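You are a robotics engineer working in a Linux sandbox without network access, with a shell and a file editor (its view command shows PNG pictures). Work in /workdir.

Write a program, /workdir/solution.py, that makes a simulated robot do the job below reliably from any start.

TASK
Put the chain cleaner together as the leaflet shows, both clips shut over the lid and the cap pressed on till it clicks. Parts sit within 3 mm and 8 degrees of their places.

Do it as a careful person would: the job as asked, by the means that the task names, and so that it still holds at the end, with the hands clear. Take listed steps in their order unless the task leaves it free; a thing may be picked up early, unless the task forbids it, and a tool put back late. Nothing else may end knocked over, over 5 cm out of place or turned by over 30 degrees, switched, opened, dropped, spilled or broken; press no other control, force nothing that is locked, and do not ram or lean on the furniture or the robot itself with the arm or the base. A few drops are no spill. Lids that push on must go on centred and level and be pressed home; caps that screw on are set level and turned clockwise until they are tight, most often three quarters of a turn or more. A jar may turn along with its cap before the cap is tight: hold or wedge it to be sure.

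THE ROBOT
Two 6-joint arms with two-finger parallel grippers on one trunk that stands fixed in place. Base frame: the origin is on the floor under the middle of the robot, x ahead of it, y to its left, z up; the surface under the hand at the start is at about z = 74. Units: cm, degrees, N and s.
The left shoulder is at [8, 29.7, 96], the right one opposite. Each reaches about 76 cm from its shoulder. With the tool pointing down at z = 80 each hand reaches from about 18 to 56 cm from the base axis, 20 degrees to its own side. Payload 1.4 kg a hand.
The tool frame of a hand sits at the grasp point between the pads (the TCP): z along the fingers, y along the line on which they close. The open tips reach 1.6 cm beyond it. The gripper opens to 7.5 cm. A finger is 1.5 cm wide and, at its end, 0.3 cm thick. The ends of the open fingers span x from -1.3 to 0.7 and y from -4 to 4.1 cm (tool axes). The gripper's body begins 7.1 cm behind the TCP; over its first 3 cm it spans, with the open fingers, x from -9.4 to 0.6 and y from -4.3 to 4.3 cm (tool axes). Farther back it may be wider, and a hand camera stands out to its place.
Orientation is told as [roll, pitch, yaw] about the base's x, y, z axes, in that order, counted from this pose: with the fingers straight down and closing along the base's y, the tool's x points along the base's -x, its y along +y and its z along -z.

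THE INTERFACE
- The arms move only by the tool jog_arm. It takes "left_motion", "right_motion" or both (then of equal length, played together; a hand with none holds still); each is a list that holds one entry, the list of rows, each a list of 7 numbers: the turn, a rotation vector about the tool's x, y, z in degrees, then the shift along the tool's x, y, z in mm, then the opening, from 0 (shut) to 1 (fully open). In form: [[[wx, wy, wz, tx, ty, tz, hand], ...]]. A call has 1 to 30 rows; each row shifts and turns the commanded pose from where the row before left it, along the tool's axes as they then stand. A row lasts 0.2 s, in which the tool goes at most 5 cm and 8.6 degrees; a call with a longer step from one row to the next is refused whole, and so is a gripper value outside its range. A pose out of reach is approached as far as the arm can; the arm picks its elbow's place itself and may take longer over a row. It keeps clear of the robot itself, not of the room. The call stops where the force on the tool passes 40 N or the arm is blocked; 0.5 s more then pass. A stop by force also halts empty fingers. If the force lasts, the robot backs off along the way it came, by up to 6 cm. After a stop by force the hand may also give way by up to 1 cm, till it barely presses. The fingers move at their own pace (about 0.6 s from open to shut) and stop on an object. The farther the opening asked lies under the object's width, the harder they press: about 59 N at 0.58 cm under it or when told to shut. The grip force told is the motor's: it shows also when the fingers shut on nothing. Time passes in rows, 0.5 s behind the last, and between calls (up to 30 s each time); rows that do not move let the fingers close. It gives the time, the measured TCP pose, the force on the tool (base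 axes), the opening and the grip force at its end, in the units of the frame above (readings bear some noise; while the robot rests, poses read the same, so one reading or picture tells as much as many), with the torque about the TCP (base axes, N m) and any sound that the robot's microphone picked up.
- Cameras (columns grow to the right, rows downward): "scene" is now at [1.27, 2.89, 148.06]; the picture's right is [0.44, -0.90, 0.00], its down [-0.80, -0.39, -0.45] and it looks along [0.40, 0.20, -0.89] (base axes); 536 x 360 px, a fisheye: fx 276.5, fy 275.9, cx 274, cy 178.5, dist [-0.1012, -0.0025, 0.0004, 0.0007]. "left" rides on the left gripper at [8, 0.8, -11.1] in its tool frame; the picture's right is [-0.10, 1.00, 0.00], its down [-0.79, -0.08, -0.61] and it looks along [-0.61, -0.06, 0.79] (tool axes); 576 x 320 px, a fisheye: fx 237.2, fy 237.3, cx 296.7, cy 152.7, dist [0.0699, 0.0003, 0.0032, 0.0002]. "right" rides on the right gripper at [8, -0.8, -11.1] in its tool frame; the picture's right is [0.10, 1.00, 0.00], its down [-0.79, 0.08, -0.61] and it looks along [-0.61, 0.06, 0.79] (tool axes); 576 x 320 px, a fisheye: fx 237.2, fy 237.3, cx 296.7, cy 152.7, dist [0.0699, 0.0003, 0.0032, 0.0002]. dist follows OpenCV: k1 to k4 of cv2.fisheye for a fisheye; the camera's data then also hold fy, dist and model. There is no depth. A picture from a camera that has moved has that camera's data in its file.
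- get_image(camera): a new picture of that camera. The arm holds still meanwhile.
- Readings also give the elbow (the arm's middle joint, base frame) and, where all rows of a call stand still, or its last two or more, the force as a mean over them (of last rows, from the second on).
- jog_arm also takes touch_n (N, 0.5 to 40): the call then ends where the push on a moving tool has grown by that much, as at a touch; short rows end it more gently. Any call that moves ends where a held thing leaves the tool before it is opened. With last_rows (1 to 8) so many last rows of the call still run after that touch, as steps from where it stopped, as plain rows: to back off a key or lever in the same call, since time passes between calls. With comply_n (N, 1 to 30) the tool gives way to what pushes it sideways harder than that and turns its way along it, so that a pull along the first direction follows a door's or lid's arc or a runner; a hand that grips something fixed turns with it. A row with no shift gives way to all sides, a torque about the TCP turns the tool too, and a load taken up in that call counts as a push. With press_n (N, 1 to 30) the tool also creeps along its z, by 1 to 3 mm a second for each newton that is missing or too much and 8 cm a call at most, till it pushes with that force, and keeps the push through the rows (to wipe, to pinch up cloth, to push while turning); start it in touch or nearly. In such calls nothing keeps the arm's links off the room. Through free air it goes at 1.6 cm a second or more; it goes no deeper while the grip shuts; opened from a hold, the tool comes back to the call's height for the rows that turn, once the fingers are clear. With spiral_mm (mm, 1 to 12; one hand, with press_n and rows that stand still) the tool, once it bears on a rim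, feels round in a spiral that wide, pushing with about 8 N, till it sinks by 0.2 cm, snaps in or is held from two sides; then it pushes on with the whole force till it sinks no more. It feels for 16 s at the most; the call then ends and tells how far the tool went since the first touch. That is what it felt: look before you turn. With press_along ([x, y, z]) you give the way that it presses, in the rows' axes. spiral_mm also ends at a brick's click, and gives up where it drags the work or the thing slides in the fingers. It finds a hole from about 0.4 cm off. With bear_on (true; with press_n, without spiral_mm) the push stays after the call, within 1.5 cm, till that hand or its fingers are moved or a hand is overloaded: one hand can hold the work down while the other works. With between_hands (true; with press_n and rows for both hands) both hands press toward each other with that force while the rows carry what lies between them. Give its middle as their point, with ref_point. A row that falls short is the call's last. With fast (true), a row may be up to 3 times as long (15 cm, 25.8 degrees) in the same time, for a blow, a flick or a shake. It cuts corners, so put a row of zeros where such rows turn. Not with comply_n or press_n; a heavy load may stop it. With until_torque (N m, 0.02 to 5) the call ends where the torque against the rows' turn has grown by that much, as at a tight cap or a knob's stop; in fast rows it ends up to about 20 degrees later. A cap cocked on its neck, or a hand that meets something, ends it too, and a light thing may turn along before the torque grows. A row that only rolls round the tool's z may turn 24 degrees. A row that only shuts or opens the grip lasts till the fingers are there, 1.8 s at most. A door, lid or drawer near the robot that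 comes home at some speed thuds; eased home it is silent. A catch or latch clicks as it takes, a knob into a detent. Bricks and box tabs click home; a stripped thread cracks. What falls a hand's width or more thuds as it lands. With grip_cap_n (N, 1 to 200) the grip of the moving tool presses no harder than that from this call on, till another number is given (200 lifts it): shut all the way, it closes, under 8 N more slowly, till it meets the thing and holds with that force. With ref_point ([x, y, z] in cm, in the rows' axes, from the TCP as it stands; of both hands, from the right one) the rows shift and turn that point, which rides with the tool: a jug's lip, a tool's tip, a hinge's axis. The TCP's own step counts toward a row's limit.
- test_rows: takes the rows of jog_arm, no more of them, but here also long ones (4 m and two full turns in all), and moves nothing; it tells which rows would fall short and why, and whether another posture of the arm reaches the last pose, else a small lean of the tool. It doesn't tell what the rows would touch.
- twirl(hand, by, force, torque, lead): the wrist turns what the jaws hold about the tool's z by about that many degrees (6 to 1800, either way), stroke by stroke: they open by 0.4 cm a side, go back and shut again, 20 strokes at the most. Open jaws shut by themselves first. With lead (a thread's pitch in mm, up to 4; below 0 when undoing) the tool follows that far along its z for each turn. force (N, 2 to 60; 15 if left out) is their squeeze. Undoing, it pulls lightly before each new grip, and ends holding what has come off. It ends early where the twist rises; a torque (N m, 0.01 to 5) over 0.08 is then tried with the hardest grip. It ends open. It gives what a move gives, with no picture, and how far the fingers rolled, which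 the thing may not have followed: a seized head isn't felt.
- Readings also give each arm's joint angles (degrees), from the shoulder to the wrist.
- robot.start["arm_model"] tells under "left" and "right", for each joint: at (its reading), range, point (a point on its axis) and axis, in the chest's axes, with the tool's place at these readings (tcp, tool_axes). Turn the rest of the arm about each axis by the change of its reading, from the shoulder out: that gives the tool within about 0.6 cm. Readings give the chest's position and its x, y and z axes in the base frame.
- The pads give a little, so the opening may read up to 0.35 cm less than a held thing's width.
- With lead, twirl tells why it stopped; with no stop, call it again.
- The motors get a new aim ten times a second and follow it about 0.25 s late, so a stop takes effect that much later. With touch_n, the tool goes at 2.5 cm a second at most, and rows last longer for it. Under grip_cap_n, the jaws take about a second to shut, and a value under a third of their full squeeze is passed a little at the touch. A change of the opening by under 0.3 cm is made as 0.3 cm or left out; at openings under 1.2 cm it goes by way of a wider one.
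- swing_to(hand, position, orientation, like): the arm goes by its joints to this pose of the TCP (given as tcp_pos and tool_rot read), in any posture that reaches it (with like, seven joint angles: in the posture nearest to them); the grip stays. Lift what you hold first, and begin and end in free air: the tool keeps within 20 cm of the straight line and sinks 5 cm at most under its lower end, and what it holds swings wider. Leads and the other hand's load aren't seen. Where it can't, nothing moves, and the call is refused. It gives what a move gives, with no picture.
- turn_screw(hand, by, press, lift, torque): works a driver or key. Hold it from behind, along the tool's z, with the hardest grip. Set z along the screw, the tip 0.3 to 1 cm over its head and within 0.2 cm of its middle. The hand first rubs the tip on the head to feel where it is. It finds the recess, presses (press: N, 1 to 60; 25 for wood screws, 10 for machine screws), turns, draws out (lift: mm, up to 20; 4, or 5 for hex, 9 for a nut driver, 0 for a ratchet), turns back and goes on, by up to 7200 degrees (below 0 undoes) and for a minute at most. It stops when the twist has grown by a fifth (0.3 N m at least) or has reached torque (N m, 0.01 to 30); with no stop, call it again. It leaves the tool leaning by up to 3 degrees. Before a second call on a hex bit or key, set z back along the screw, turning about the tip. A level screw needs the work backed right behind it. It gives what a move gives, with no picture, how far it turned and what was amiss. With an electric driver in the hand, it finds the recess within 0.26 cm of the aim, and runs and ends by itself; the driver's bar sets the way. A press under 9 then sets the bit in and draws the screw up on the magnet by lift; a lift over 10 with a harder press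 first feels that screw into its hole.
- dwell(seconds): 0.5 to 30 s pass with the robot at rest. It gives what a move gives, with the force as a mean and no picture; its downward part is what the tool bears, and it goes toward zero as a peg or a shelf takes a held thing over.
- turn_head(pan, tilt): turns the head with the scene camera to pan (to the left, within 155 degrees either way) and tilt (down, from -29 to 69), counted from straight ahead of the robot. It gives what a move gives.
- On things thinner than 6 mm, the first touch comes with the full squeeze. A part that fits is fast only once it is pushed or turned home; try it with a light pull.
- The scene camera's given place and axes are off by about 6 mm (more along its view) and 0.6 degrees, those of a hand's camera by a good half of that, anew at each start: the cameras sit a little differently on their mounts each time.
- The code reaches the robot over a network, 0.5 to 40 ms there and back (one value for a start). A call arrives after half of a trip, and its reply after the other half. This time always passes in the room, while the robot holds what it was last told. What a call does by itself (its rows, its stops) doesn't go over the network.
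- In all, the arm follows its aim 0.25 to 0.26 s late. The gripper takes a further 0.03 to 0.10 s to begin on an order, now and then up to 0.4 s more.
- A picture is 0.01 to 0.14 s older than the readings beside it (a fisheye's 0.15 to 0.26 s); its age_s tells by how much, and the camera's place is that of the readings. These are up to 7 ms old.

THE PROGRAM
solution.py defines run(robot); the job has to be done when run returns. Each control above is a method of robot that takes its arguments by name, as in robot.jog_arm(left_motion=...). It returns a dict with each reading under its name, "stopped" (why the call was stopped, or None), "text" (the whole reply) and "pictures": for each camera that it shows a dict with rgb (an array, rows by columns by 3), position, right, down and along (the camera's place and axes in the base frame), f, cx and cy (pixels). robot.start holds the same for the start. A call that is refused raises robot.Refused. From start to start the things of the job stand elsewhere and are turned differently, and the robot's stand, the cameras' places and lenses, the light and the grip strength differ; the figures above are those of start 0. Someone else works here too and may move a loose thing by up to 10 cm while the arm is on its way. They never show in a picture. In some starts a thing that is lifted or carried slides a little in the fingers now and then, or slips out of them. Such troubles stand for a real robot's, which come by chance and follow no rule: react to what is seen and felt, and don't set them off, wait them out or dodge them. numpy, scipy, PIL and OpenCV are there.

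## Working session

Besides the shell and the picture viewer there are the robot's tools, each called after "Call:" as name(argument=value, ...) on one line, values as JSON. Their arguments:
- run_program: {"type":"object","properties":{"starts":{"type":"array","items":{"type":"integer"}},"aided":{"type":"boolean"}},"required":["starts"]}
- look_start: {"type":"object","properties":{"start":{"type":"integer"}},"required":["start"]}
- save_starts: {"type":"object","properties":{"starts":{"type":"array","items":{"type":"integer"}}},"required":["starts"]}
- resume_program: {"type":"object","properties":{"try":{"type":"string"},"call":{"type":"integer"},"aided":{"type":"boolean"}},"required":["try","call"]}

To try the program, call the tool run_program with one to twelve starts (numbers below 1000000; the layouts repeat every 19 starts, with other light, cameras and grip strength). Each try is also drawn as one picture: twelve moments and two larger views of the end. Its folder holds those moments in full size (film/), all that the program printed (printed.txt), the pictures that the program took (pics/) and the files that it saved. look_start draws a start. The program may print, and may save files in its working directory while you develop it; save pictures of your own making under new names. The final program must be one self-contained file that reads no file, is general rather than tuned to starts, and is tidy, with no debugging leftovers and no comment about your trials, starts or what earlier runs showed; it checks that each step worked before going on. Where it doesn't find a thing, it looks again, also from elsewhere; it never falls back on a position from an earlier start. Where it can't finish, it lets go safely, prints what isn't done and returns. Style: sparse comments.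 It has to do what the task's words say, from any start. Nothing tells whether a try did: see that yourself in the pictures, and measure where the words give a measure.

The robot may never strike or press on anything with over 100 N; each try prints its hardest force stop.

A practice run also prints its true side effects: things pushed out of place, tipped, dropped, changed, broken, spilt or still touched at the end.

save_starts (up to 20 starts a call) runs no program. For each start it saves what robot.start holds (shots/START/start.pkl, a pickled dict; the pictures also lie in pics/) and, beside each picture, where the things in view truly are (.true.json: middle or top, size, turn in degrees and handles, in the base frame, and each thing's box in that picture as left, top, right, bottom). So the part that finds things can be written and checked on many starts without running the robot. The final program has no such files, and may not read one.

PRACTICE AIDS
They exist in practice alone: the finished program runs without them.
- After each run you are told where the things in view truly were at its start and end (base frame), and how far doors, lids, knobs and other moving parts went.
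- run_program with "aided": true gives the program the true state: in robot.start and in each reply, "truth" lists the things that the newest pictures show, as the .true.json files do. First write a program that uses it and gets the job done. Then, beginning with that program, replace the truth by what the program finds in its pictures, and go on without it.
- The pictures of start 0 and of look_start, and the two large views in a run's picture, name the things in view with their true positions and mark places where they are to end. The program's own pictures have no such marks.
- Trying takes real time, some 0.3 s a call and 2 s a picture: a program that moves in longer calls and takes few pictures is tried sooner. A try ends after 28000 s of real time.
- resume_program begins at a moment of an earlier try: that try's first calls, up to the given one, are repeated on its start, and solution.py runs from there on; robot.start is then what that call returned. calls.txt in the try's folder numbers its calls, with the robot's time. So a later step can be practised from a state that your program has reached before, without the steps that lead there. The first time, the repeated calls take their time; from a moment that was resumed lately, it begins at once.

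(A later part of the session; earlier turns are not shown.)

```bash
cd /workdir && cat src/j_plan.py src/k_hands.py
```

```text
# ---------------------------------------------------------------- planning

AROUND = range(0, 360, 15)
# Ways to grip: point in the thing, how far the tips go past it, width, turns of the tool, cost.
# The first one, with its first turn, is the grip for fitting the part.
WHEEL_GRIPS = [((0, 0, 1.25), 0.4, 1.8, (0,), 0), ((0, 0, 0.1), 0.6, 3.3, (90, 270), 1)]
GRIPS = {
    "tub": [((-2.7, 0, 4.2), 0.6, 4.4, (0, 180), 0), ((3.6, 0, 4.3), 0.6, 4.4, (0, 180), 1.5)],
    "magnet": [((0, 0, 1.75), 0.45, 1.6, (270,), 0)],
    "sponge": [((0, 0, 4.85), 0.45, 3.6, (0,), 0), ((0, 0, 4.2), 0.6, 2.0, (90,), 0.3),
               ((0, 0, 4.9), 0.65, 4.0, (-38, -30, 30, 38), 2)],
    "brush": WHEEL_GRIPS,
    "paddle": WHEEL_GRIPS,
    "handle": [((0, 0.3, 1.1), 0.7, 2.1, (270, 90), 0)],
    "lid": [((-1.5, 0, 2.25), 0.5, 4.4, (0,), 0), ((0, 0, 3.4), 0.4, 1.3, AROUND[:12], 1.5)],
    "cap": [((0, 0, 0.75), 0.45, 2.1, (0,), 0)],
}
FITTING_TILTS = {"magnet": (-8, 0), "handle": (-3, 5), "sponge": (0, 15), "lid": (0, 12), "cap": (0, 15)}
TILTS = (0, 15, 30, 40, 48, 56, 64, -15)
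RAISING_TILTS = (-38, -44, -50)
END_OVER_END = {"sponge": shift(z=5.37) @ turn(x=180)}
APART = 3.0
LENS = (8.4, 0, -12)
BALLS = np.array([[*LENS, 2.4], [3.5, 0, -12, 2.2], [-4.4, 0, -9.5, 5.2], [-4.4, 0, -15, 4.2]])
FINGER_BALLS = np.array([[0, 0.2, 0.9, 0.9], [-0.9, 0.4, -1, 1.6], [-1.2, 1.1, -4.3, 2.2], [-4, 0.9, -3.8, 2.0], [-8, 1.2, -5.2, 2.1]])


def grasp(point, depth, yaw, tilt):
    return shift(*point) @ turn(z=yaw) @ turn(y=-tilt) @ pose(DOWN) @ shift(z=depth - 1.6)


def symmetries(kind, lying):
    turns = [turn(z=a) for a in {0: AROUND, 180: (0, 180), 360: (0,)}[PERIOD.get(kind, 180)]]
    if kind in REST:
        return [S @ turn(y=-a) for S in turns for a in TILTS]
    return turns + [END_OVER_END[kind] @ S for S in turns if lying]


def other(hand):
    return HANDS[hand == "left"]


def home(q):
    return np.r_[min(q[0], 50), PARK[1:5], q[5]]


class Pick:
    def __init__(self, cost, hand, symmetry, grip, width):
        self.cost, self.hand, self.symmetry, self.grip, self.width = cost, hand, symmetry, grip, width
        self.opening = min(OPEN, width + 1.7)


class Planner:
    def __init__(self, rig, finder):
        self.rig, self.world, self.finder = rig, rig.world, finder
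        self.random = np.random.default_rng(0)
        self.fingers = [MODELS[name][0].cloud for name in ("finger+", "finger-")]

    def obstacles(self, *without):
        return [b for b in self.world.bodies() if b[0] not in HANDS + without and self.world.root(b[0]) not in without]

    @staticmethod
    def distance(p, obstacles):
        d = np.full(len(p), 9.0)
        for _, solid, T, _ in obstacles:
            near = np.linalg.norm(p - apply(T, solid.centre), axis=1) < solid.radius + 7
            if near.any():
                d[near] = np.minimum(d[near], solid.distance(apply(inv(T), p[near])))
        return d

    def balls(self, hand, q, width):
        """The arm and hand as spheres: centres and radii."""
        _, joints, T = self.rig.arms[hand].kin.chain(q)
        own = np.concatenate([BALLS] + [(FINGER_BALLS + (0, width / 2, 0, 0)) * (1, s, 1, 1) for s in (-1, 1)])
        links = np.concatenate([np.linspace(a, b, 6)[1:] for a, b in zip(joints[1:5], joints[2:])])
        return apply(self.world.base(hand)[0], np.r_[apply(T, own[:, :3]), links]), np.r_[own[:, 3], np.full(len(links), 4.2)]

    def claim(self, hand, q=None, width=None):
        """The spheres where the robot reckons them, with the room that it keeps around its links."""
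        arm = self.rig.arms[hand]
        read = arm.q if q is None else q - self.world.joint_error(hand, q, np.zeros(6))
        centres, radii = self.balls(hand, read, arm.width if width is None else width)
        return apply(inv(self.world.base(hand)[0]), centres), radii + (np.arange(len(radii)) >= 14)

    @staticmethod
    def apart(a, b):
        return (np.linalg.norm(a[0][:, None] - b[0], axis=2) - a[1][:, None] - b[1]).min()

    def near_body(self, hand, q):
        centres, radii = self.balls(hand, q, OPEN)
        return q[2] > 142 or q[0] > 70 or (centres[:14, 0] - radii[:14]).min() < 17

    def strain(self, hand, T, margin=2.0):
        """Joint angles for a pose and a cost that grows toward the joints' limits, or None."""
        q = self.rig.solve(hand, T, margin)
        if q is None:
            return None
        kin = self.rig.arms[hand].kin
        room = np.r_[np.minimum(q - kin.low, kin.high - q), q[2] - 25, 150 - q[2], 75 - q[0]].clip(0)
        return q, np.exp(-room / 8).sum() + (abs(q[4] - 90) / 70) ** 2 + (q[5] / 170) ** 2

    def hand_cost(self, hand, T, opening, obstacles, near_body=np.inf, margin=0.3):
        """Cost of bringing the hand down to a pose; infinite where it would not fit."""
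        found = self.strain(hand, T)
        if found is None or self.rig.solve(hand, shift(z=4) @ T) is None:
            return np.inf
        tips = np.concatenate([apply(T @ shift(y=s * opening / 2), cloud) for s, cloud in zip((1, -1), self.fingers)])
        centres, radii = (np.delete(v, np.s_[4:14], 0) for v in self.balls(hand, found[0], opening))
        fine = min(self.distance(tips + (0, 0, up), obstacles).min() for up in (0, 2))
        coarse = (np.minimum(self.distance(centres, obstacles), centres[:, 2] - TABLE) - radii).min()
        clutter = min(self.finder.clearance(tips).min(), (self.finder.clearance(centres) - radii).min())
        if fine < margin or coarse < 0.2 or tips[:, 2].min() < TABLE + 0.1 or clutter < -2.5:
            return np.inf
        return (found[1] + (tilt_of(T) / 45) ** 2 + 1.5 * max(0, 1.2 - fine) + max(0, 1.5 - coarse)
                + 1.2 * max(0, 1.5 - clutter) + (near_body if self.near_body(hand, found[0]) else 0))

    def permitted(self, hand, T, opening):
        ends = [self.rig.solve(hand, shift(z=up) @ T, -2) for up in (4, -0.3)]
        if ends[0] is None or ends[1] is None:
            return False
        path = self.rig.joint_path(hand, [home(ends[0])] + ends)
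        return not any(self.near_body(hand, q) for q in ends) or self.rig.hindrance(hand, path, opening) in (None, "arm")

    def picks(self, name, hand, fitting, count=1, at=None):
        """Ways to take a thing, best first."""
        thing = self.world.things[name]
        at, obstacles, out = self.world.pose(name) if at is None else at, self.obstacles(name), []
        rolls, lying = thing.kind in REST, thing.kind in END_OVER_END and at[2, 2] < 0.5
        for i, (point, depth, width, yaws, cost) in enumerate(GRIPS[thing.kind][:1 if fitting else None]):
            tilts = FITTING_TILTS.get(thing.kind, (0,)) if fitting or (rolls and i == 0) else RAISING_TILTS if lying else TILTS
            for symmetry in [np.eye(4)] if rolls and i else symmetries(thing.kind, lying):
                for yaw in yaws[:1 if fitting else None]:
                    for k, tilt in enumerate(tilts):
                        T = at @ symmetry @ grasp(point, depth, yaw, tilt)
                        if thing.parent is None and abs(T[2, 1]) > 0.2:
                            continue
                        low = apply(T, np.array([[0.55, 0, 1.6], [-0.55, 0, 1.6]]))[:, 2].min()
                        T = shift(z=max(0, TABLE + 0.28 - low)) @ T
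                        pick = Pick(cost + 0.4 * k * fitting, hand, symmetry, inv(at @ symmetry) @ T, width)
                        pick.cost += self.hand_cost(hand, T, pick.opening, obstacles, np.inf if fitting else 1.5, 0.0 if thing.parent else 0.3)
                        out.append(pick)
        out = sorted((p for p in out if p.cost < np.inf), key=lambda p: p.cost)[:40]
        return list(islice((p for p in out if self.permitted(hand, at @ p.symmetry @ p.grip, p.opening)), count))

    def work_zone(self, tub):
        """Points on the table that the tub, its handle and the fingers around them need."""
        zone = np.r_[np.mgrid[-8:9:2, -5:6:2].reshape(2, -1).T, np.mgrid[-6:-1:2, -12:-5:2].reshape(2, -1).T, [[6, -7], [8, -7]]]
        return apply(tub, np.c_[zone, np.full(len(zone), 0.8)])

    def in_the_way(self, tub):
        zone = self.work_zone(tub)
        return [name for name, thing in self.world.things.items() if name != "tub" and thing.T is not None and thing.parent is None
                and self.distance(zone, [b for b in self.obstacles() if b[0] == name]).min() < 1.6]

    def work_cost(self, tub):
        """How awkward it is to fit the parts with the tub in this pose."""
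        offset = tub[:2, 3] - self.rig.arms["left"].kin.foot
        radius, azimuth = np.linalg.norm(offset), np.degrees(np.arctan2(offset[1], offset[0]))
        room = self.finder.clearance(np.r_[self.work_zone(tub), apply(tub, box(9, 11, -2, 2, 6.5, 6.5))]).min()
        return (((radius - 31) / 6) ** 2 + ((azimuth + 24) / 16) ** 2 + (wrap(yaw_of(tub) - azimuth) / 12) ** 2
                + 4 * max(0, 2 - room) + 3 * max(0, 35.5 - tub[0, 3]))

    def work_pose(self):
        foot = self.rig.arms["left"].kin.foot
        poses = [shift(*foot, TABLE) @ turn(z=a) @ shift(x=r) for a in range(-44, 5, 4) for r in np.arange(27, 40, 1.5)]
        poses = sorted(poses, key=self.work_cost)[:60]
        return min(poses, key=lambda T: self.work_cost(T) + 1.5 * len(self.in_the_way(T)))

    def spots(self, name, tub):
        """Free places on the table near the left arm, best first: cost and pose."""
        thing, obstacles, out = self.world.things[name], self.obstacles(name), []
        zone, cloud = self.work_zone(tub), thing.cloud()[::3]
        foot = self.rig.arms["left"].kin.foot
        for x, y in np.mgrid[24:56:2.5, -14:52:2.5].reshape(2, -1).T:
            radius = np.linalg.norm((x, y) - foot)
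            for yaw in range(0, min(PERIOD.get(thing.kind, 180), 360) or 1, 30) if 24 < radius < 49 else ():
                T = thing.on_table(x, y, yaw)
                p = apply(T, cloud)
                room = min(self.finder.clearance(p * (1, 1, 0)).min() - 1, np.linalg.norm(p[:, None, :2] - zone[:, :2], axis=2).min() - 0.5)
                if room > 1.5:
                    room = min(room, self.distance(p, obstacles).min())
                if room > 1.5:
                    out.append((((radius - 36) / 11) ** 2 + 0.5 * max(0, 4.5 - room), T))
        return sorted(out, key=lambda t: t[0])

    def transfer(self, name, goals, then_fit):
        """The best way to carry a thing to one of the goals: a pick, and the pose in which it is put down."""
        thing, obstacles = self.world.things[name], self.obstacles(name)
        picks = sorted((p for hand in HANDS for p in self.picks(name, hand, False, 8)), key=lambda p: p.cost)
        turns = np.arange(0, 360, PERIOD.get(thing.kind, 180) or 30)
        best = (np.inf, None, None)
        for cost, goal in goals:
            if not picks or cost + picks[0].cost > best[0]:
                break
            ways = []
            for pick in picks:
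                for T in (goal @ turn(z=a) @ (pick.symmetry if thing.kind in REST else np.eye(4)) for a in turns):
                    found = self.strain(pick.hand, T @ pick.grip)
                    if found is not None:
                        ways.append((pick.cost + found[1], pick, T))
            for _, pick, T in sorted(ways, key=lambda w: w[0])[:3]:
                total = cost + pick.cost + 0.7 * self.hand_cost(pick.hand, T @ pick.grip, pick.opening, obstacles)
                if total < best[0] and then_fit:
                    total += min([p.cost for p in self.picks(name, "left", True, at=goal)] + [8])
                if total < best[0]:
                    best = total, pick, T
        return best

    def set_down(self, name, goals):
        """The best of the goals for a thing as it is held."""
        thing, obstacles = self.world.things[name], self.obstacles(name)
        turns, ways = np.arange(0, 360, PERIOD.get(thing.kind, 180) or 30), []
        for cost, goal in goals:
            for T in (goal @ turn(z=a) for a in turns):
                found = self.strain(thing.parent, T @ inv(thing.T))
                ways += [] if found is None else [(cost + found[1], cost, T)]
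        ways = [(cost + self.hand_cost(thing.parent, T @ inv(thing.T), thing.width + 1.5, obstacles), T)
                for _, cost, T in sorted(ways, key=lambda w: w[0])[:60]]
        return min(ways + [(1e3, None)], key=lambda w: w[0])[1]

    def room(self, centres, radii, obstacles):
        free = np.minimum(self.distance(centres, obstacles), self.finder.clearance(centres))
        return (np.minimum(free, centres[:, 2] - TABLE) - radii).min()

    def view(self, hand, points, wish, opening=OPEN, keep_clear=(), blockers=(), aside=0):
        """Joint angles from which the hand's camera sees some points well. wish gives the cost of a direction."""
        mount, obstacles, now = self.world.mounts[hand], self.obstacles(), self.rig.joints(hand)
        target, picture = points.mean(0), self.world.latest[hand]
        low, high = np.array([(19, -360, 17, -100, 12, -aside), (36, 720, 88, 100, 22, aside)])

        def judge(choice):
            distance, azimuth, elevation, roll, above, beside = choice
            sight = turn(z=azimuth) @ turn(y=elevation - 90) @ turn(z=roll) @ pose(DOWN)
            eye = shift(*target) @ sight @ shift(z=-distance)
            tool = eye @ turn(x=beside) @ turn(y=above) @ shift(*-mount[:3, 3])
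            found = self.strain(hand, tool, 4)
            if found is None:
                return np.inf, None, choice
            (q, cost), eye = found, eye[:3, 3]
            claim = self.claim(hand, q, opening)
            fault = max(0, 3.3 - self.room(*self.balls(hand, q, opening), obstacles)) + 3 * self.near_body(hand, q)
            fault += max([0] + [APART + 0.6 - self.apart(claim, b) for b in keep_clear])
            fault += sum(3 * (solid.hit(apply(inv(T), eye), (target - eye)[None] @ T[:3, :3])[0] < 1) for _, solid, T, _ in blockers)
            cost += distance / 6 + wish(sight[:3, 2]) + np.abs(q - now).sum() / 400 + (beside / 60) ** 2
            cost += 4 * np.mean(~picture.shows(picture.project(apply(inv(tool @ mount), points)), 10))
            return cost + 4 * fault, q if fault < 0.6 else None, choice

        found = [judge(self.random.uniform(low, high)) for _ in range(500)]
        for size in (1, 1, 0.6, 0.6, 0.3, 0.3) if keep_clear else (0.6,):
            found = sorted(found, key=lambda t: t[0])[:10]
            found += [judge(np.clip(self.random.normal(choice, size * np.array([3, 20, 8, 20, 3, 12])), low, high))
                      for _, _, choice in found for _ in range(12)]
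        say("      view", min(found, key=lambda t: t[0])) if keep_clear else 0  #D
        return min([t[:2] for t in found if t[1] is not None] + [(np.inf, None)], key=lambda t: t[0])

    def route(self, hand, goal, opening, shun):
        """A joint path to the goal that keeps clear of the table's things, its distance from the other arm,
        and what would still hinder it."""
< truncated lines 261-277 >
...(-np.inf,)
        for vias in ([], raised(start, 12) + raised(goal, 12), raised(start, 18) + raised(goal, 18),
                     raised(start, 14) + [home(start)] + raised(goal, 14), raised(start, 14) + [home(goal)] + raised(goal, 14),
                     raised(start, 14) + [home(start), home(goal)] + raised(goal, 14), [home(start), home(goal)]):
            path = rig.joint_path(hand, vias + [goal])
            gone = np.r_[0, np.cumsum(np.linalg.norm(np.diff([kin.forward(q)[:3, 3] for q in path], axis=0), axis=1))]
            needed = np.minimum(3.0, np.minimum(ends[0] + 0.3 * gone, ends[1] + 0.3 * (gone[-1] - gone)) - 0.4)
            free, apart = np.array([room(q) for q in path]).T
            worth, apart, hindrance = min(0, (free - needed).min()), apart.min(), None
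            if worth > best[0] and (apart < 8 or any(self.near_body(hand, q) for q in path)):
                hindrance = rig.hindrance(hand, path, width)
                worth, apart = worth - 50 * (hindrance not in (None, "arm")), min(apart, -8) if hindrance == "arm" else apart
            worth += shun * min(0, apart - APART)
            if worth > best[0]:
                best = worth, path, apart, hindrance
            if worth == 0:
                break
        say("      route", hand, round(best[0], 1), len(best[1]), round(best[2], 1)) if best[0] < 0 else 0  #D
        return best[1:]


# ---------------------------------------------------------------- handling things

SQUEEZE = {"sponge": 12, "cap": 18, "handle": 55, "magnet": 45}
NUDGED = spread(0.25, 0.25, 0.005, 0.05, 0.05, 2)
GRIPPED = spread(0.08, 0.015, 0.08, 0.6, 1.5, 0.6)
SLID = spread(0.12, 0, 0.12, 0, 2.5, 0)
SWUNG = spread(0.08, 0, 0.08, 0, 6, 0)
SUBSETS = [[j for j in range(6) if n >> j & 1] for n in range(1, 64)]


class Hands:
    def __init__(self, robot):
        self.rig = Rig(robot)
        self.world, self.things = self.rig.world, self.rig.world.things
        self.finder = Finder(self.world)
        self.planner = Planner(self.rig, self.finder)

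    def held(self, hand):
        return next((name for name, thing in self.things.items() if thing.parent == hand), None)

    def unsettle(self, name, scale=1.0):
        """Allows for a thing having moved, in the ways that it can."""
        thing = self.things[name]
        if thing.parent in HANDS:
            self.world.loosen(name, scale * (SWUNG if name == "handle" else SLID), thing.pads)
        elif thing.parent is None:
            self.world.loosen(name, scale * NUDGED, pose(thing.T[:3, :3].T))
        else:
            self.world.loosen(name, scale * spread(0.1, 0.1, 0.12, 2, 2, 2))

    def unsettle_arm(self, hand):
        self.world.fade(("play", hand), np.ones(6), 2 * PLAY)

    def reshape(self, picture, names):
        """The sponge is as narrow as the grip makes it; the paddle shows its blades from the side."""
        world, sponge, paddle = self.world, self.things["sponge"], self.things["paddle"]
        sponge.shape(MODELS["sponge"])
        if sponge.parent in HANDS:
            across = "y" if abs(sponge.T[1, 1]) > 0.7 else "x"
            sponge.shape(sponge_model(**{across: min(1.76, self.rig.arms[sponge.parent].width / 2 + 0.02)}))
        if "paddle" in names:
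            T, camera, blades = world.pose("paddle"), world.camera(picture)[0], MODELS["blades"][0]
            if abs(unit(apply(inv(T), camera[:3, 3]))[1]) > 0.6:
                others = [b for b in world.bodies() if b[0] != "paddle"]
                phase = max(range(0, 36, 3), key=lambda a: world.match(picture, camera, [(None, blades, T @ turn(y=a), None)], others, 3)[0])
                paddle.solids = [(blades, turn(y=phase))]

    def swing_of(self, picture, name):
        """The pose, swung about the pads, in which a held thing fits the picture best."""
        world, thing = self.world, self.things[name]
        hand, camera, others = world.pose(thing.parent), world.camera(picture)[0], [b for b in world.bodies() if b[0] != name]
        return max((thing.T @ thing.pads @ turn(y=a) @ inv(thing.pads) for a in range(-56, 57, 7)),
                   key=lambda T: world.match(picture, camera, [(None, thing.solids[0][0], hand @ T, None)], others, 3)[0])

    def see(self, hand, *names):
        """Takes a picture and updates the things from it. Tells for each whether it was there (None: out of view)."""
        world, names = self.world, [name for name in names if self.things[name].T is not None]
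        self.picture = picture = self.rig.look(hand)
        self.reshape(picture, names)
        x, P, share = world.fit(picture, [hand] + names)
        for name in names:
            thing = self.things[name]
            own = thing.parent == hand
            limits = [0.55 if not own else 0.45 if name == "magnet" else 0.9] + [0.68] * (own and name in ("sponge", "handle"))
            for far, limit in enumerate(limits):
                if share[name] is not None and share[name] < limit and (own or world.bare_share(picture, name) > 0.25):
                    before = world.P.copy(), thing.T
                    if far:
                        thing.T = self.swing_of(picture, name)
                    self.unsettle(name, 3)
                    if not own:
                        self.unsettle_arm(hand)
                    again = world.fit(picture, [hand] + names)
                    if (again[2][name] or 0) > max(share[name] + 0.1, 0.48):
                        say("      MOVED", name, round(share[name], 2), "FAR" * far)  #D
                        x, P, share = again
                    else:
                        world.P, thing.T = before
        there = {name: None if share[name] is None else bool(share[name] > 0.28) for name in names}
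        if False in there.values():
            x, P, _ = world.fit(picture, [hand] + [name for name in names if there[name]])
        world.accept(x, P)
        report(self, hand, share)  #D
        self.things["paddle"].shape(MODELS["paddle"])
        return there

    def in_view(self, name):
        T = inv(self.world.camera(self.picture)[0]) @ self.world.pose(name)
        return self.picture.shows(self.picture.project(apply(T, self.things[name].cloud())), 8).all()

    def travel(self, hand, goal, opening=None):
        """Goes to joint angles or a pose by a clear way; an idle other arm makes room."""
        q = goal if goal.ndim == 1 else self.rig.solve(hand, goal)
        if q is None:
            raise Failed(f"the {hand} hand cannot reach there")
        idle = self.held(other(hand)) is None and np.abs(self.rig.joints(other(hand)) - PARK).max() > 5
        path, apart, hindrance = self.planner.route(hand, q, opening, 0.1 if idle else 1)
        if apart < APART and idle:
            self.park(other(hand))
            path, _, hindrance = self.planner.route(hand, q, opening, 1)
        if hindrance == "arm":
            raise Failed("the other arm is in the way")
        self.rig.follow(hand, path, opening)

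    def park(self, hand):
        if np.abs(self.rig.joints(hand) - PARK).max() > 5:
            self.rig.follow(hand, self.planner.route(hand, PARK, None, 1)[0])

    def separate(self):
        """Draws the arms apart where they have come too near each other."""
        rig, planner = self.rig, self.planner
        for hand in sorted(HANDS, key=lambda h: -self.world.pose(h)[2, 3]):
            partner, ways = planner.claim(other(hand)), []
            if planner.apart(planner.claim(hand), partner) > APART:
                return
            for x, y in np.mgrid[-4:5:4, -4:5:4].reshape(2, -1).T:
                q = rig.solve(hand, shift(x, y, 3) @ self.world.pose(hand))
                if q is not None and rig.hindrance(hand, rig.joint_path(hand, [q]), rig.arms[hand].width) is None:
                    room = planner.room(*planner.balls(hand, q, rig.arms[hand].width), planner.obstacles(hand))
                    ways.append((planner.apart(planner.claim(hand, q), partner) + 3 * min(0, room), q))
            if ways and (self.world.pose(hand)[2, 3] > TABLE + 9 or self.held(hand) is None):
                rig.follow(hand, rig.joint_path(hand, [max(ways, key=lambda w: w[0])[1]]))

    def lift(self, hand, height):
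        """Raises the hand, drawing it in where it is at the end of its reach."""
        T = self.world.pose(hand)
        inward = unit(self.rig.arms[hand].kin.foot - T[:2, 3])
        goals = [shift(*inward * d, height) @ T for d in (0, 0.5, 1.5, 3, -2)]
        self.rig.line(hand, [next((G for G in goals if self.rig.solve(hand, G) is not None), goals[0])])

    def miss(self, hand, local, goal, tolerance, arc):
        """Error of a frame on the tool from its goal and what each joint does to it, both in tolerances.
        With arc, it is the error that would remain after the shoulder alone has set the height."""
        T, axes = self.world.pose(hand) @ local, np.kron(np.eye(2), goal[:3, :3].T)
        error = axes @ np.r_[goal[:3, 3] - T[:3, 3], rotvec(goal[:3, :3] @ T[:3, :3].T)]
        J = axes @ self.rig.arms[hand].kin.jacobian(self.rig.joints(hand), apply(inv(self.world.base(hand)[0]), T[:3, 3]))
        M = np.eye(6)
        M[:2, 2] = -arc * J[:2, 1] / J[2, 1]
        return M @ error / tolerance, M @ J / tolerance[:, None]

    def steer(self, hand, local, goal, tolerance, arc=False, tries=8):
        """Joints stop with some scatter, so few are moved at a time, again and again till the error is small."""
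        for n in range(tries):
            error, J = self.miss(hand, local, goal, tolerance, arc)
            self.steered = n  #D
            if np.abs(error).max() < 1:
                break
            best = (-np.inf, None)
            for joints in SUBSETS:
                A, step = J[:, joints], np.zeros(6)
                step[joints] = np.linalg.solve(A.T @ A + 0.05 * np.eye(len(joints)), A.T @ error)
                rest, scatter = np.abs(error - J @ step), np.sqrt((A * A).sum(1) * 0.16 ** 2 + 0.02)
                chance = np.log(special.ndtr((1 - rest) / scatter) - special.ndtr((-1 - rest) / scatter) + 1e-12).sum()
                best = max(best, (chance - 0.1 * rest @ rest, step), key=lambda t: t[0])
            self.rig.follow(hand, [self.rig.joints(hand) + best[1] / max(1, np.abs(best[1]).max() / 2.5)], least=0.02)
        return np.abs(self.miss(hand, local, goal, tolerance, arc)[0])

    def confirm(self, hand, name, anew=False):
        """Makes sure that a loose thing still lies where it was."""
        before = self.world.pose(name)
        near = [n for n, t in self.things.items() if n != name and t.T is not None and t.parent is None
                and np.linalg.norm(t.T[:2, 3] - before[:2, 3]) < (24 if n == "tub" else 12)]
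        for n in near + [name]:
            self.unsettle(n, 0.1)
        for n, there in self.see(hand, name, *near).items():
            if there is False and (n == name or self.in_view(n)) and not self.finder.identify(self.picture, n):
                self.lose(n)
        if anew:
            self.finder.identify(self.picture, name)
        if self.things[name].T is None:
            raise Moved(f"the {name} is not where it was")
        moved = inv(before) @ self.world.pose(name)
        if np.linalg.norm(moved[:3, 3]) > 2 or moved[2, 2] < 0.9 or PERIOD.get(self.things[name].kind, 1) and moved[0, 0] < 0.94:
            raise Moved(f"the {name} has moved")

    def lose(self, name):
        thing = self.things[name]
        say("    LOST", name)  #D
        if thing.T is not None:
            thing.last = self.world.pose(name)[:3, 3]
        thing.T = thing.parent = None
        thing.rests[1:] = FALLEN.get(thing.kind, [])

    def take(self, name, pick):
        hand, rig, world, thing = pick.hand, self.rig, self.world, self.things[name]

        def goal(up=0.0):
            return shift(z=up) @ world.pose(name) @ pick.symmetry @ pick.grip

        self.park(other(hand))
        self.travel(hand, goal(4), pick.opening)
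        self.confirm(hand, name, anew=name == "handle" and thing.parent is None)
        rig.line(hand, [goal(1.8)])
        self.confirm(hand, name)
        self.steer(hand, np.eye(4), goal(1.8), spread(0.25, 0.2, 0.4, 2.5, 3, 3), tries=3)
        rig.line(hand, [goal()])
        self.confirm(hand, name)
        self.steer(hand, shift(z=1.1), goal() @ shift(z=1.1), spread(0.13, 0.12, 0.11, 1.2, 2, 2), tries=6)
        rig.grip(hand, 0, SQUEEZE.get(thing.kind, 22))
        width = rig.arms[hand].width
        say("    took", name, "width", width, rig.reply[hand + "_grasp_force"])  #D
        if not -(2 if name == "sponge" else 0.55) < width - pick.width < 0.35:
            rig.grip(hand, pick.opening)
            self.unsettle(name, 2)
            raise Failed(f"the {name} is not in the fingers")
        world.hand_over(name, hand, pick.symmetry)
        thing.pads, thing.width = pick.grip @ shift(z=1.1), pick.width
        pads = thing.T @ thing.pads
        squared = pose(rot(np.cross(pads[:3, 1], (0, 1, 0))) @ pads[:3, :3], pads[:3, 3] * (1, 0, 1))
        world.put(name, hand, squared @ inv(thing.pads), np.zeros(6))
        world.loosen(name, GRIPPED, thing.pads)
        self.see(hand, name)
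        self.lift(hand, 3)
        self.check_grip(hand, name)

    def let_go(self, hand, name, gap):
        """Opens the fingers till they are clear of a thing by the gap."""
        opening = min(OPEN, self.things[name].width + 2 * gap)
        for _ in range(4):
            self.rig.grip(hand, opening)
            if self.rig.arms[hand].width > opening - 0.25:
                return
            say("    WEDGED", self.rig.arms[hand].width)  #D
            self.rig.grip(hand, self.rig.arms[hand].width - 0.35)
            self.lift(hand, 0.3)

    def check_grip(self, hand, name, *others):
        self.unsettle(name, 0.07)
        there = self.see(hand, name, *others)
        if self.rig.arms[hand].width < 0.6:
            raise Failed(f"the {name} has slipped")
        return there

    def put_down(self, hand, name, goal):
        rig, world, thing = self.rig, self.world, self.things[name]
        self.park(other(hand))
        self.travel(hand, shift(z=3) @ goal @ inv(thing.T))
        self.check_grip(hand, name)
        rig.line(hand, [shift(z=0.7) @ goal @ inv(thing.T)])
        self.steer(hand, thing.T, shift(z=0.5) @ goal, spread(0.4, 0.4, 0.3, 1.5, 1.5, 3), tries=4)
        rig.line(hand, [shift(z=TABLE - 0.12 - apply(world.pose(name), thing.cloud())[:, 2].min()) @ world.pose(hand)], free=False)
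        T = world.pose(name)
        say("    set down", round(apply(T, thing.cloud())[:, 2].min() - TABLE, 2), round(tilt_of(T), 1))  #D
        if apply(T, thing.cloud())[:, 2].min() > TABLE + 0.7:
            self.finder.block(apply(T, thing.cloud()))
            raise Failed(f"something lies under the {name}")
        self.let_go(hand, name, 0.75)
        world.put(name, None, thing.on_table(*T[:2, 3], yaw_of(T)), 2 * NUDGED)
        self.lift(hand, 4)
        self.confirm(hand, name)
```

```bash
cd /workdir && sed -n 256,280p src/j_plan.py && cat src/i_find.py src/z_run.py && cat fl.sh build.sh exp.py
```

```text
        return min([t[:2] for t in found if t[1] is not None] + [(np.inf, None)], key=lambda t: t[0])

    def route(self, hand, goal, opening, shun):
        """A joint path to the goal that keeps clear of the table's things, its distance from the other arm,
        and what would still hinder it."""
        rig, start = self.rig, self.rig.joints(hand)
        kin, obstacles, width = rig.arms[hand].kin, self.obstacles(hand), rig.arms[hand].width if opening is None else opening
        held = [apply(thing.T, thing.cloud()[::4]) for thing in self.world.things.values() if thing.parent == hand]
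        base, partner = self.world.base(hand)[0], self.claim(other(hand))

        def room(q):
            centres, radii = self.balls(hand, q, width)
            for cloud in held:
                centres, radii = np.r_[centres, apply(base @ kin.forward(q), cloud)], np.r_[radii, np.zeros(len(cloud))]
            return self.room(centres, radii, obstacles), min(self.apart(b, partner) for b in ((centres, radii), self.claim(hand, q, width)))

        def raised(q, height):
            T = base @ kin.forward(q)
            up = rig.solve(hand, shift(z=max(0, TABLE + height - T[2, 3])) @ T)
            return [] if up is None or T[2, 3] > TABLE + height - 1 else [up]

        ends, best = (room(start)[0], room(goal)[0]), (-np.inf,)
        for vias in ([], raised(start, 12) + raised(goal, 12), raised(start, 18) + raised(goal, 18),
                     raised(start, 14) + [home(start)] + raised(goal, 14), raised(start, 14) + [home(goal)] + raised(goal, 14),
                     raised(start, 14) + [home(start), home(goal)] + raised(goal, 14), [home(start), home(goal)]):


# ---------------------------------------------------------------- finding things

CELLS = np.moveaxis(np.mgrid[10:90.0, -50:70.0], 0, 2)
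CELLS = np.dstack([CELLS, np.full(CELLS.shape[:2], TABLE)])


def in_reach(p):
    return (p[..., 0] > 17) & (p[..., 0] < 84) & (p[..., 1] > -38) & (p[..., 1] < 58)


class Finder:
    """Searches pictures for the things, and maps what else stands on the table."""

    def __init__(self, world):
        self.world = world
        self.bare = np.zeros(CELLS.shape[:2], bool)
        self.seen, self.paper, self.paint = (self.bare.copy() for _ in range(3))
        self.eye = self.room = None

    def covered(self, eye, bodies):
        rays = (CELLS - eye).reshape(-1, 3)
        hidden = sum(np.isfinite(solid.hit(apply(inv(T), eye), rays @ T[:3, :3])) for _, solid, T, _ in bodies)
        return ndimage.binary_dilation(hidden.reshape(self.bare.shape) > 0, np.ones((3, 3)), 2)

    def map(self, picture):
        camera = self.world.camera(picture)[0]
        uv = picture.project(apply(inv(camera), CELLS))
        free = picture.shows(uv, 6) & (unit(CELLS - camera[:3, 3])[..., 2] < -0.5)
        free &= ~self.covered(camera[:3, 3], self.world.bodies())
        self.bare |= free & (sample(picture.likeness("table"), uv) > 0.5)
        self.paint |= free & (sample(picture.likeness("paint"), uv) > 0.5)
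        if picture.camera == "scene":
            self.eye = camera[:3, 3]
            self.seen |= free
            self.paper |= free & (sample(picture.likeness("paper"), uv) > 0.5)
        self.build()

    def explain(self, name):
        self.seen &= ~self.covered(self.eye, [b for b in self.world.bodies() if b[0] == name])
        self.build()

    def block(self, points):
        """Marks the table under some points as taken."""
        near = np.linalg.norm(CELLS[:, :, None, :2] - points[::3, :2], axis=3).min(2) < 1.5
        self.seen, self.bare = self.seen | near, self.bare & ~near
        self.build()

    def build(self):
        """Large white patches are upright sheets, painted ones may be stands; the other clutter counts as low."""
        clutter = ndimage.binary_opening(self.seen & ~self.bare, np.ones((2, 2)))
        sheets = ndimage.label(ndimage.binary_closing(self.paper & ~self.bare, iterations=3) & clutter)[0]
        large = np.bincount(sheets.ravel())[sheets] * (sheets > 0) > 130
        tall = ndimage.binary_dilation(ndimage.binary_fill_holes(large), iterations=3, mask=clutter)
        stands = ndimage.binary_dilation(ndimage.binary_opening(self.paint & clutter, np.ones((2, 2))), iterations=2)
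        self.room = [ndimage.distance_transform_edt(~m) - ndimage.distance_transform_edt(m) if m.any() else np.full(m.shape, 99)
                     for m in (clutter, stands, tall)]

    def clearance(self, p):
        """Distance of points from the clutter."""
        at = (p[:, :2] - CELLS[0, 0, :2])[:, ::-1]
        low, stands, tall = (sample(np.float32(room), at) for room in self.room)
        z = p[:, 2] - TABLE
        return np.min([np.maximum(low, z - 4.2), np.maximum(stands, z - 17), np.maximum(tall + 0.15 * z, z - 28)], 0)

    def blind_spots(self):
        """Places all over the table, beginning with those where most is unexplained."""
        table = ndimage.binary_closing(self.bare, iterations=5) & in_reach(CELLS)
        doubt, spots = ndimage.gaussian_filter(np.float32(table & ~self.bare), 3) + 1e-3 * table, []
        while doubt.max() > 5e-4 and len(spots) < 10:
            spots.append(CELLS[np.unravel_index(doubt.argmax(), doubt.shape)])
            doubt[np.linalg.norm(CELLS - spots[-1], axis=2) < 14] = 0
        return spots

    def seeds(self, picture, camera, thing, rest, others, count):
        """Places on the table where a patch of the thing's colour lies."""
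        solid = thing.solids[0][0]
        centre = apply(rest, solid.centre)
        uv = np.moveaxis(np.mgrid[:picture.size[1], :picture.size[0]][::-1], 0, 2)[::2, ::2]
        spots = on_plane(camera, picture.ray(uv), TABLE + centre[2])
        usable = in_reach(spots) & picture.shows(uv)
        if not usable.any():
            return []
        size = min(solid.radius, 0.4 * solid.radius + 0.6) * picture.focal[0] / (camera[2, 3] - TABLE) / 1.3
        like = np.max([picture.likeness(s.colour) for s, _ in self.world.assembly(thing.name) if s.radius >= solid.radius], 0)
        wood = picture.likeness("wood")
        response = cv2.GaussianBlur(like, (0, 0), 0.5 * size) * cv2.GaussianBlur(wood, (0, 0), 2 * size + 1)
        response = response[::2, ::2] * usable
        peaks = (response == ndimage.maximum_filter(response, 2 * int(0.6 * size + 1) + 1)) & (response > 0.05)
        spots = spots[peaks][np.argsort(-response[peaks])]
        for _, other, T, _ in others:
            spots = spots[~(other.hit(apply(inv(T), camera[:3, 3]), (spots - camera[:3, 3]) @ T[:3, :3]) < 1.1)]
        return spots[:count]

    def rate(self, picture, camera, thing, T, others, window):
        """Score of a pose on the table, and the pose slid to where it fits best."""
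        mine = [(None, solid, T @ local, None) for solid, local in self.world.assembly(thing.name)]
        centre = apply(T, mine[0][1].centre)
        scale = picture.focal[0] / np.linalg.norm(centre - camera[:3, 3])
        score, offset, share = self.world.match(picture, camera, mine, others, window * scale, on_wood=True)
        moved = on_plane(camera, picture.ray(picture.project(apply(inv(camera), centre)) + offset), centre[2])
        return score * min(1.0, 0.3 + share), shift(*(moved - centre)) @ T

    def settle(self, picture, camera, thing, T, others, period):
        """The best few turns and shifts of a pose on the table, with their scores."""
        def turned(T, angle, window):
            centre = apply(T, thing.solids[0][0].centre)
            return self.rate(picture, camera, thing, shift(*centre) @ turn(z=angle) @ shift(*-centre) @ T, others, window)

        tries = [turned(T, a, 0.4 + 0.5 * thing.solids[0][0].radius) for a in np.arange(0, max(min(period, 180), 1), 22.5)]
        scores = np.array([score for score, _ in tries])
        peaks = (scores >= np.maximum(np.roll(scores, 1), np.roll(scores, -1))) & (scores > max(0.2, 0.88 * scores.max()))
        out = []
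        for i in np.flatnonzero(peaks)[:3]:
            for flip in (0, 180) if period == 360 else (0,):
                best = turned(tries[i][1], flip, 1.0)
                for angle in (10, 5, 2.5) if period else ():
                    best = max([best] + [turned(best[1], a, 0.5) for a in (-angle, angle)], key=lambda t: t[0])
                out.append(best)
        return out

    def search(self, picture, name, count=4):
        """Poses on the table at which the picture may show the thing, best first."""
        thing, camera = self.world.things[name], self.world.camera(picture)[0]
        others = [b for b in self.world.bodies() if b[0] != name and self.world.root(b[0]) != name]
        solid, out = thing.solids[0][0], []
        for fallen, rest in enumerate(thing.rests):
            found, period = [], 180 if fallen else PERIOD.get(thing.kind, 180)
            for spot in self.seeds(picture, camera, thing, rest, others, count):
                if all(np.linalg.norm(spot - apply(T, solid.centre)) > 0.8 * solid.radius for _, T in found):
                    found += self.settle(picture, camera, thing, shift(*spot[:2], TABLE) @ rest, others, period)
            out += found
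        return sorted(out, key=lambda t: -t[0])

    def identify(self, picture, name):
        """Takes the thing into the world if a hand's picture shows it beyond doubt."""
        world, thing = self.world, self.world.things[name]
        before, fits = (world.x.copy(), world.P.copy(), thing.parent, thing.T), []
        for score, T in self.search(picture, name)[:4 * len(thing.rests)]:
            if score > 0.42 and np.linalg.norm(T[:3, 3] - picture.given[:3, 3]) < 46:
                world.put(name, None, T, np.zeros(6))
                world.loosen(name, spread(2, 2, 0.01, 0.1, 0.1, 6), pose(T[:3, :3].T))
                x, P, share = world.fit(picture, [name], slide=False)
                others = [b for b in world.bodies(x) if b[0] != name and world.root(b[0]) != name]
                quality = (share[name] or 0) + self.rate(picture, world.camera(picture, x)[0], thing, world.frame(name, x)[0], others, 0)[0]
                say("      identify", name, T[:2, 3], round(yaw_of(T)), round(score, 2), round(quality, 2), "" if T[2, 2] > 0.9 else T[2, :3])  #D
                fits.append((quality, T, x, P))
        world.x, world.P, thing.parent, thing.T = before
        if not fits:
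            return False
        quality, T, x, P = max(fits, key=lambda fit: fit[0])
        rivals = [fit[0] for fit in fits if PERIOD.get(thing.kind) == 360 and fit[1][:3, 0] @ T[:3, 0] < 0]
        if quality < max([1.15 if name == "paddle" and T[2, 2] > 0.9 else 1.35] + [rival + 0.08 for rival in rivals]):
            return False
        thing.parent, thing.T = None, T
        world.accept(x, P)
        self.explain(name)
        return True


def run(robot):
    job = Job(robot)
    left_over, reason = job.assemble()
    try:
        job.attempt(job.withdraw, tries=3)
    except Failed as problem:
        print(f"The hands could not be cleared: {problem}.")
    if left_over:
        print(f"Not done: {', '.join(left_over)} ({reason}).")
#!/bin/bash
# fl.sh RUN : failures and outcome of each start
for d in $(ls -d runs/$1_start* | sort -t t -k3 -n); do echo -n "${d##*start}: "; grep -v "stops so far" $d/log.txt | awk '/^STEP/ {step=$2 $3 $4} /FAILED/ {sub(/ *FAILED /,""); if ($0==last) c++; else {if (c) printf "(x%d) ", c+1; c=0; printf "; %s", $0; last=$0}} /^ALL DONE|^NOT DONE|Error|^cpu/ {if (c) printf "(x%d)", c+1; c=0; printf " | %s", substr($0,1,60)}' | sed 's/the //g'; echo; done
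#!/bin/bash
cd /workdir; cat src/[a-y]_*.py > core.py
if [ "$1" = final ]; then cat core.py src/z_run.py | grep -v '#D$' > solution.py; else cat core.py dev.py ${1:-exp.py} > solution.py; fi
python3 -m py_compile solution.py
def run(robot):
    job=begin(robot); t0=_time.process_time(); w0=_time.time()
    try:
        left_over, reason = job.assemble()
        job.attempt(job.withdraw, tries=3)
        say('ALL DONE' if not left_over else f'NOT DONE {left_over} {reason}')
    except Exception: say(_tb.format_exc())
    say('cpu',round(_time.process_time()-t0),'wall',round(_time.time()-w0),'calls',job.rig.robot.n)
    save()
```

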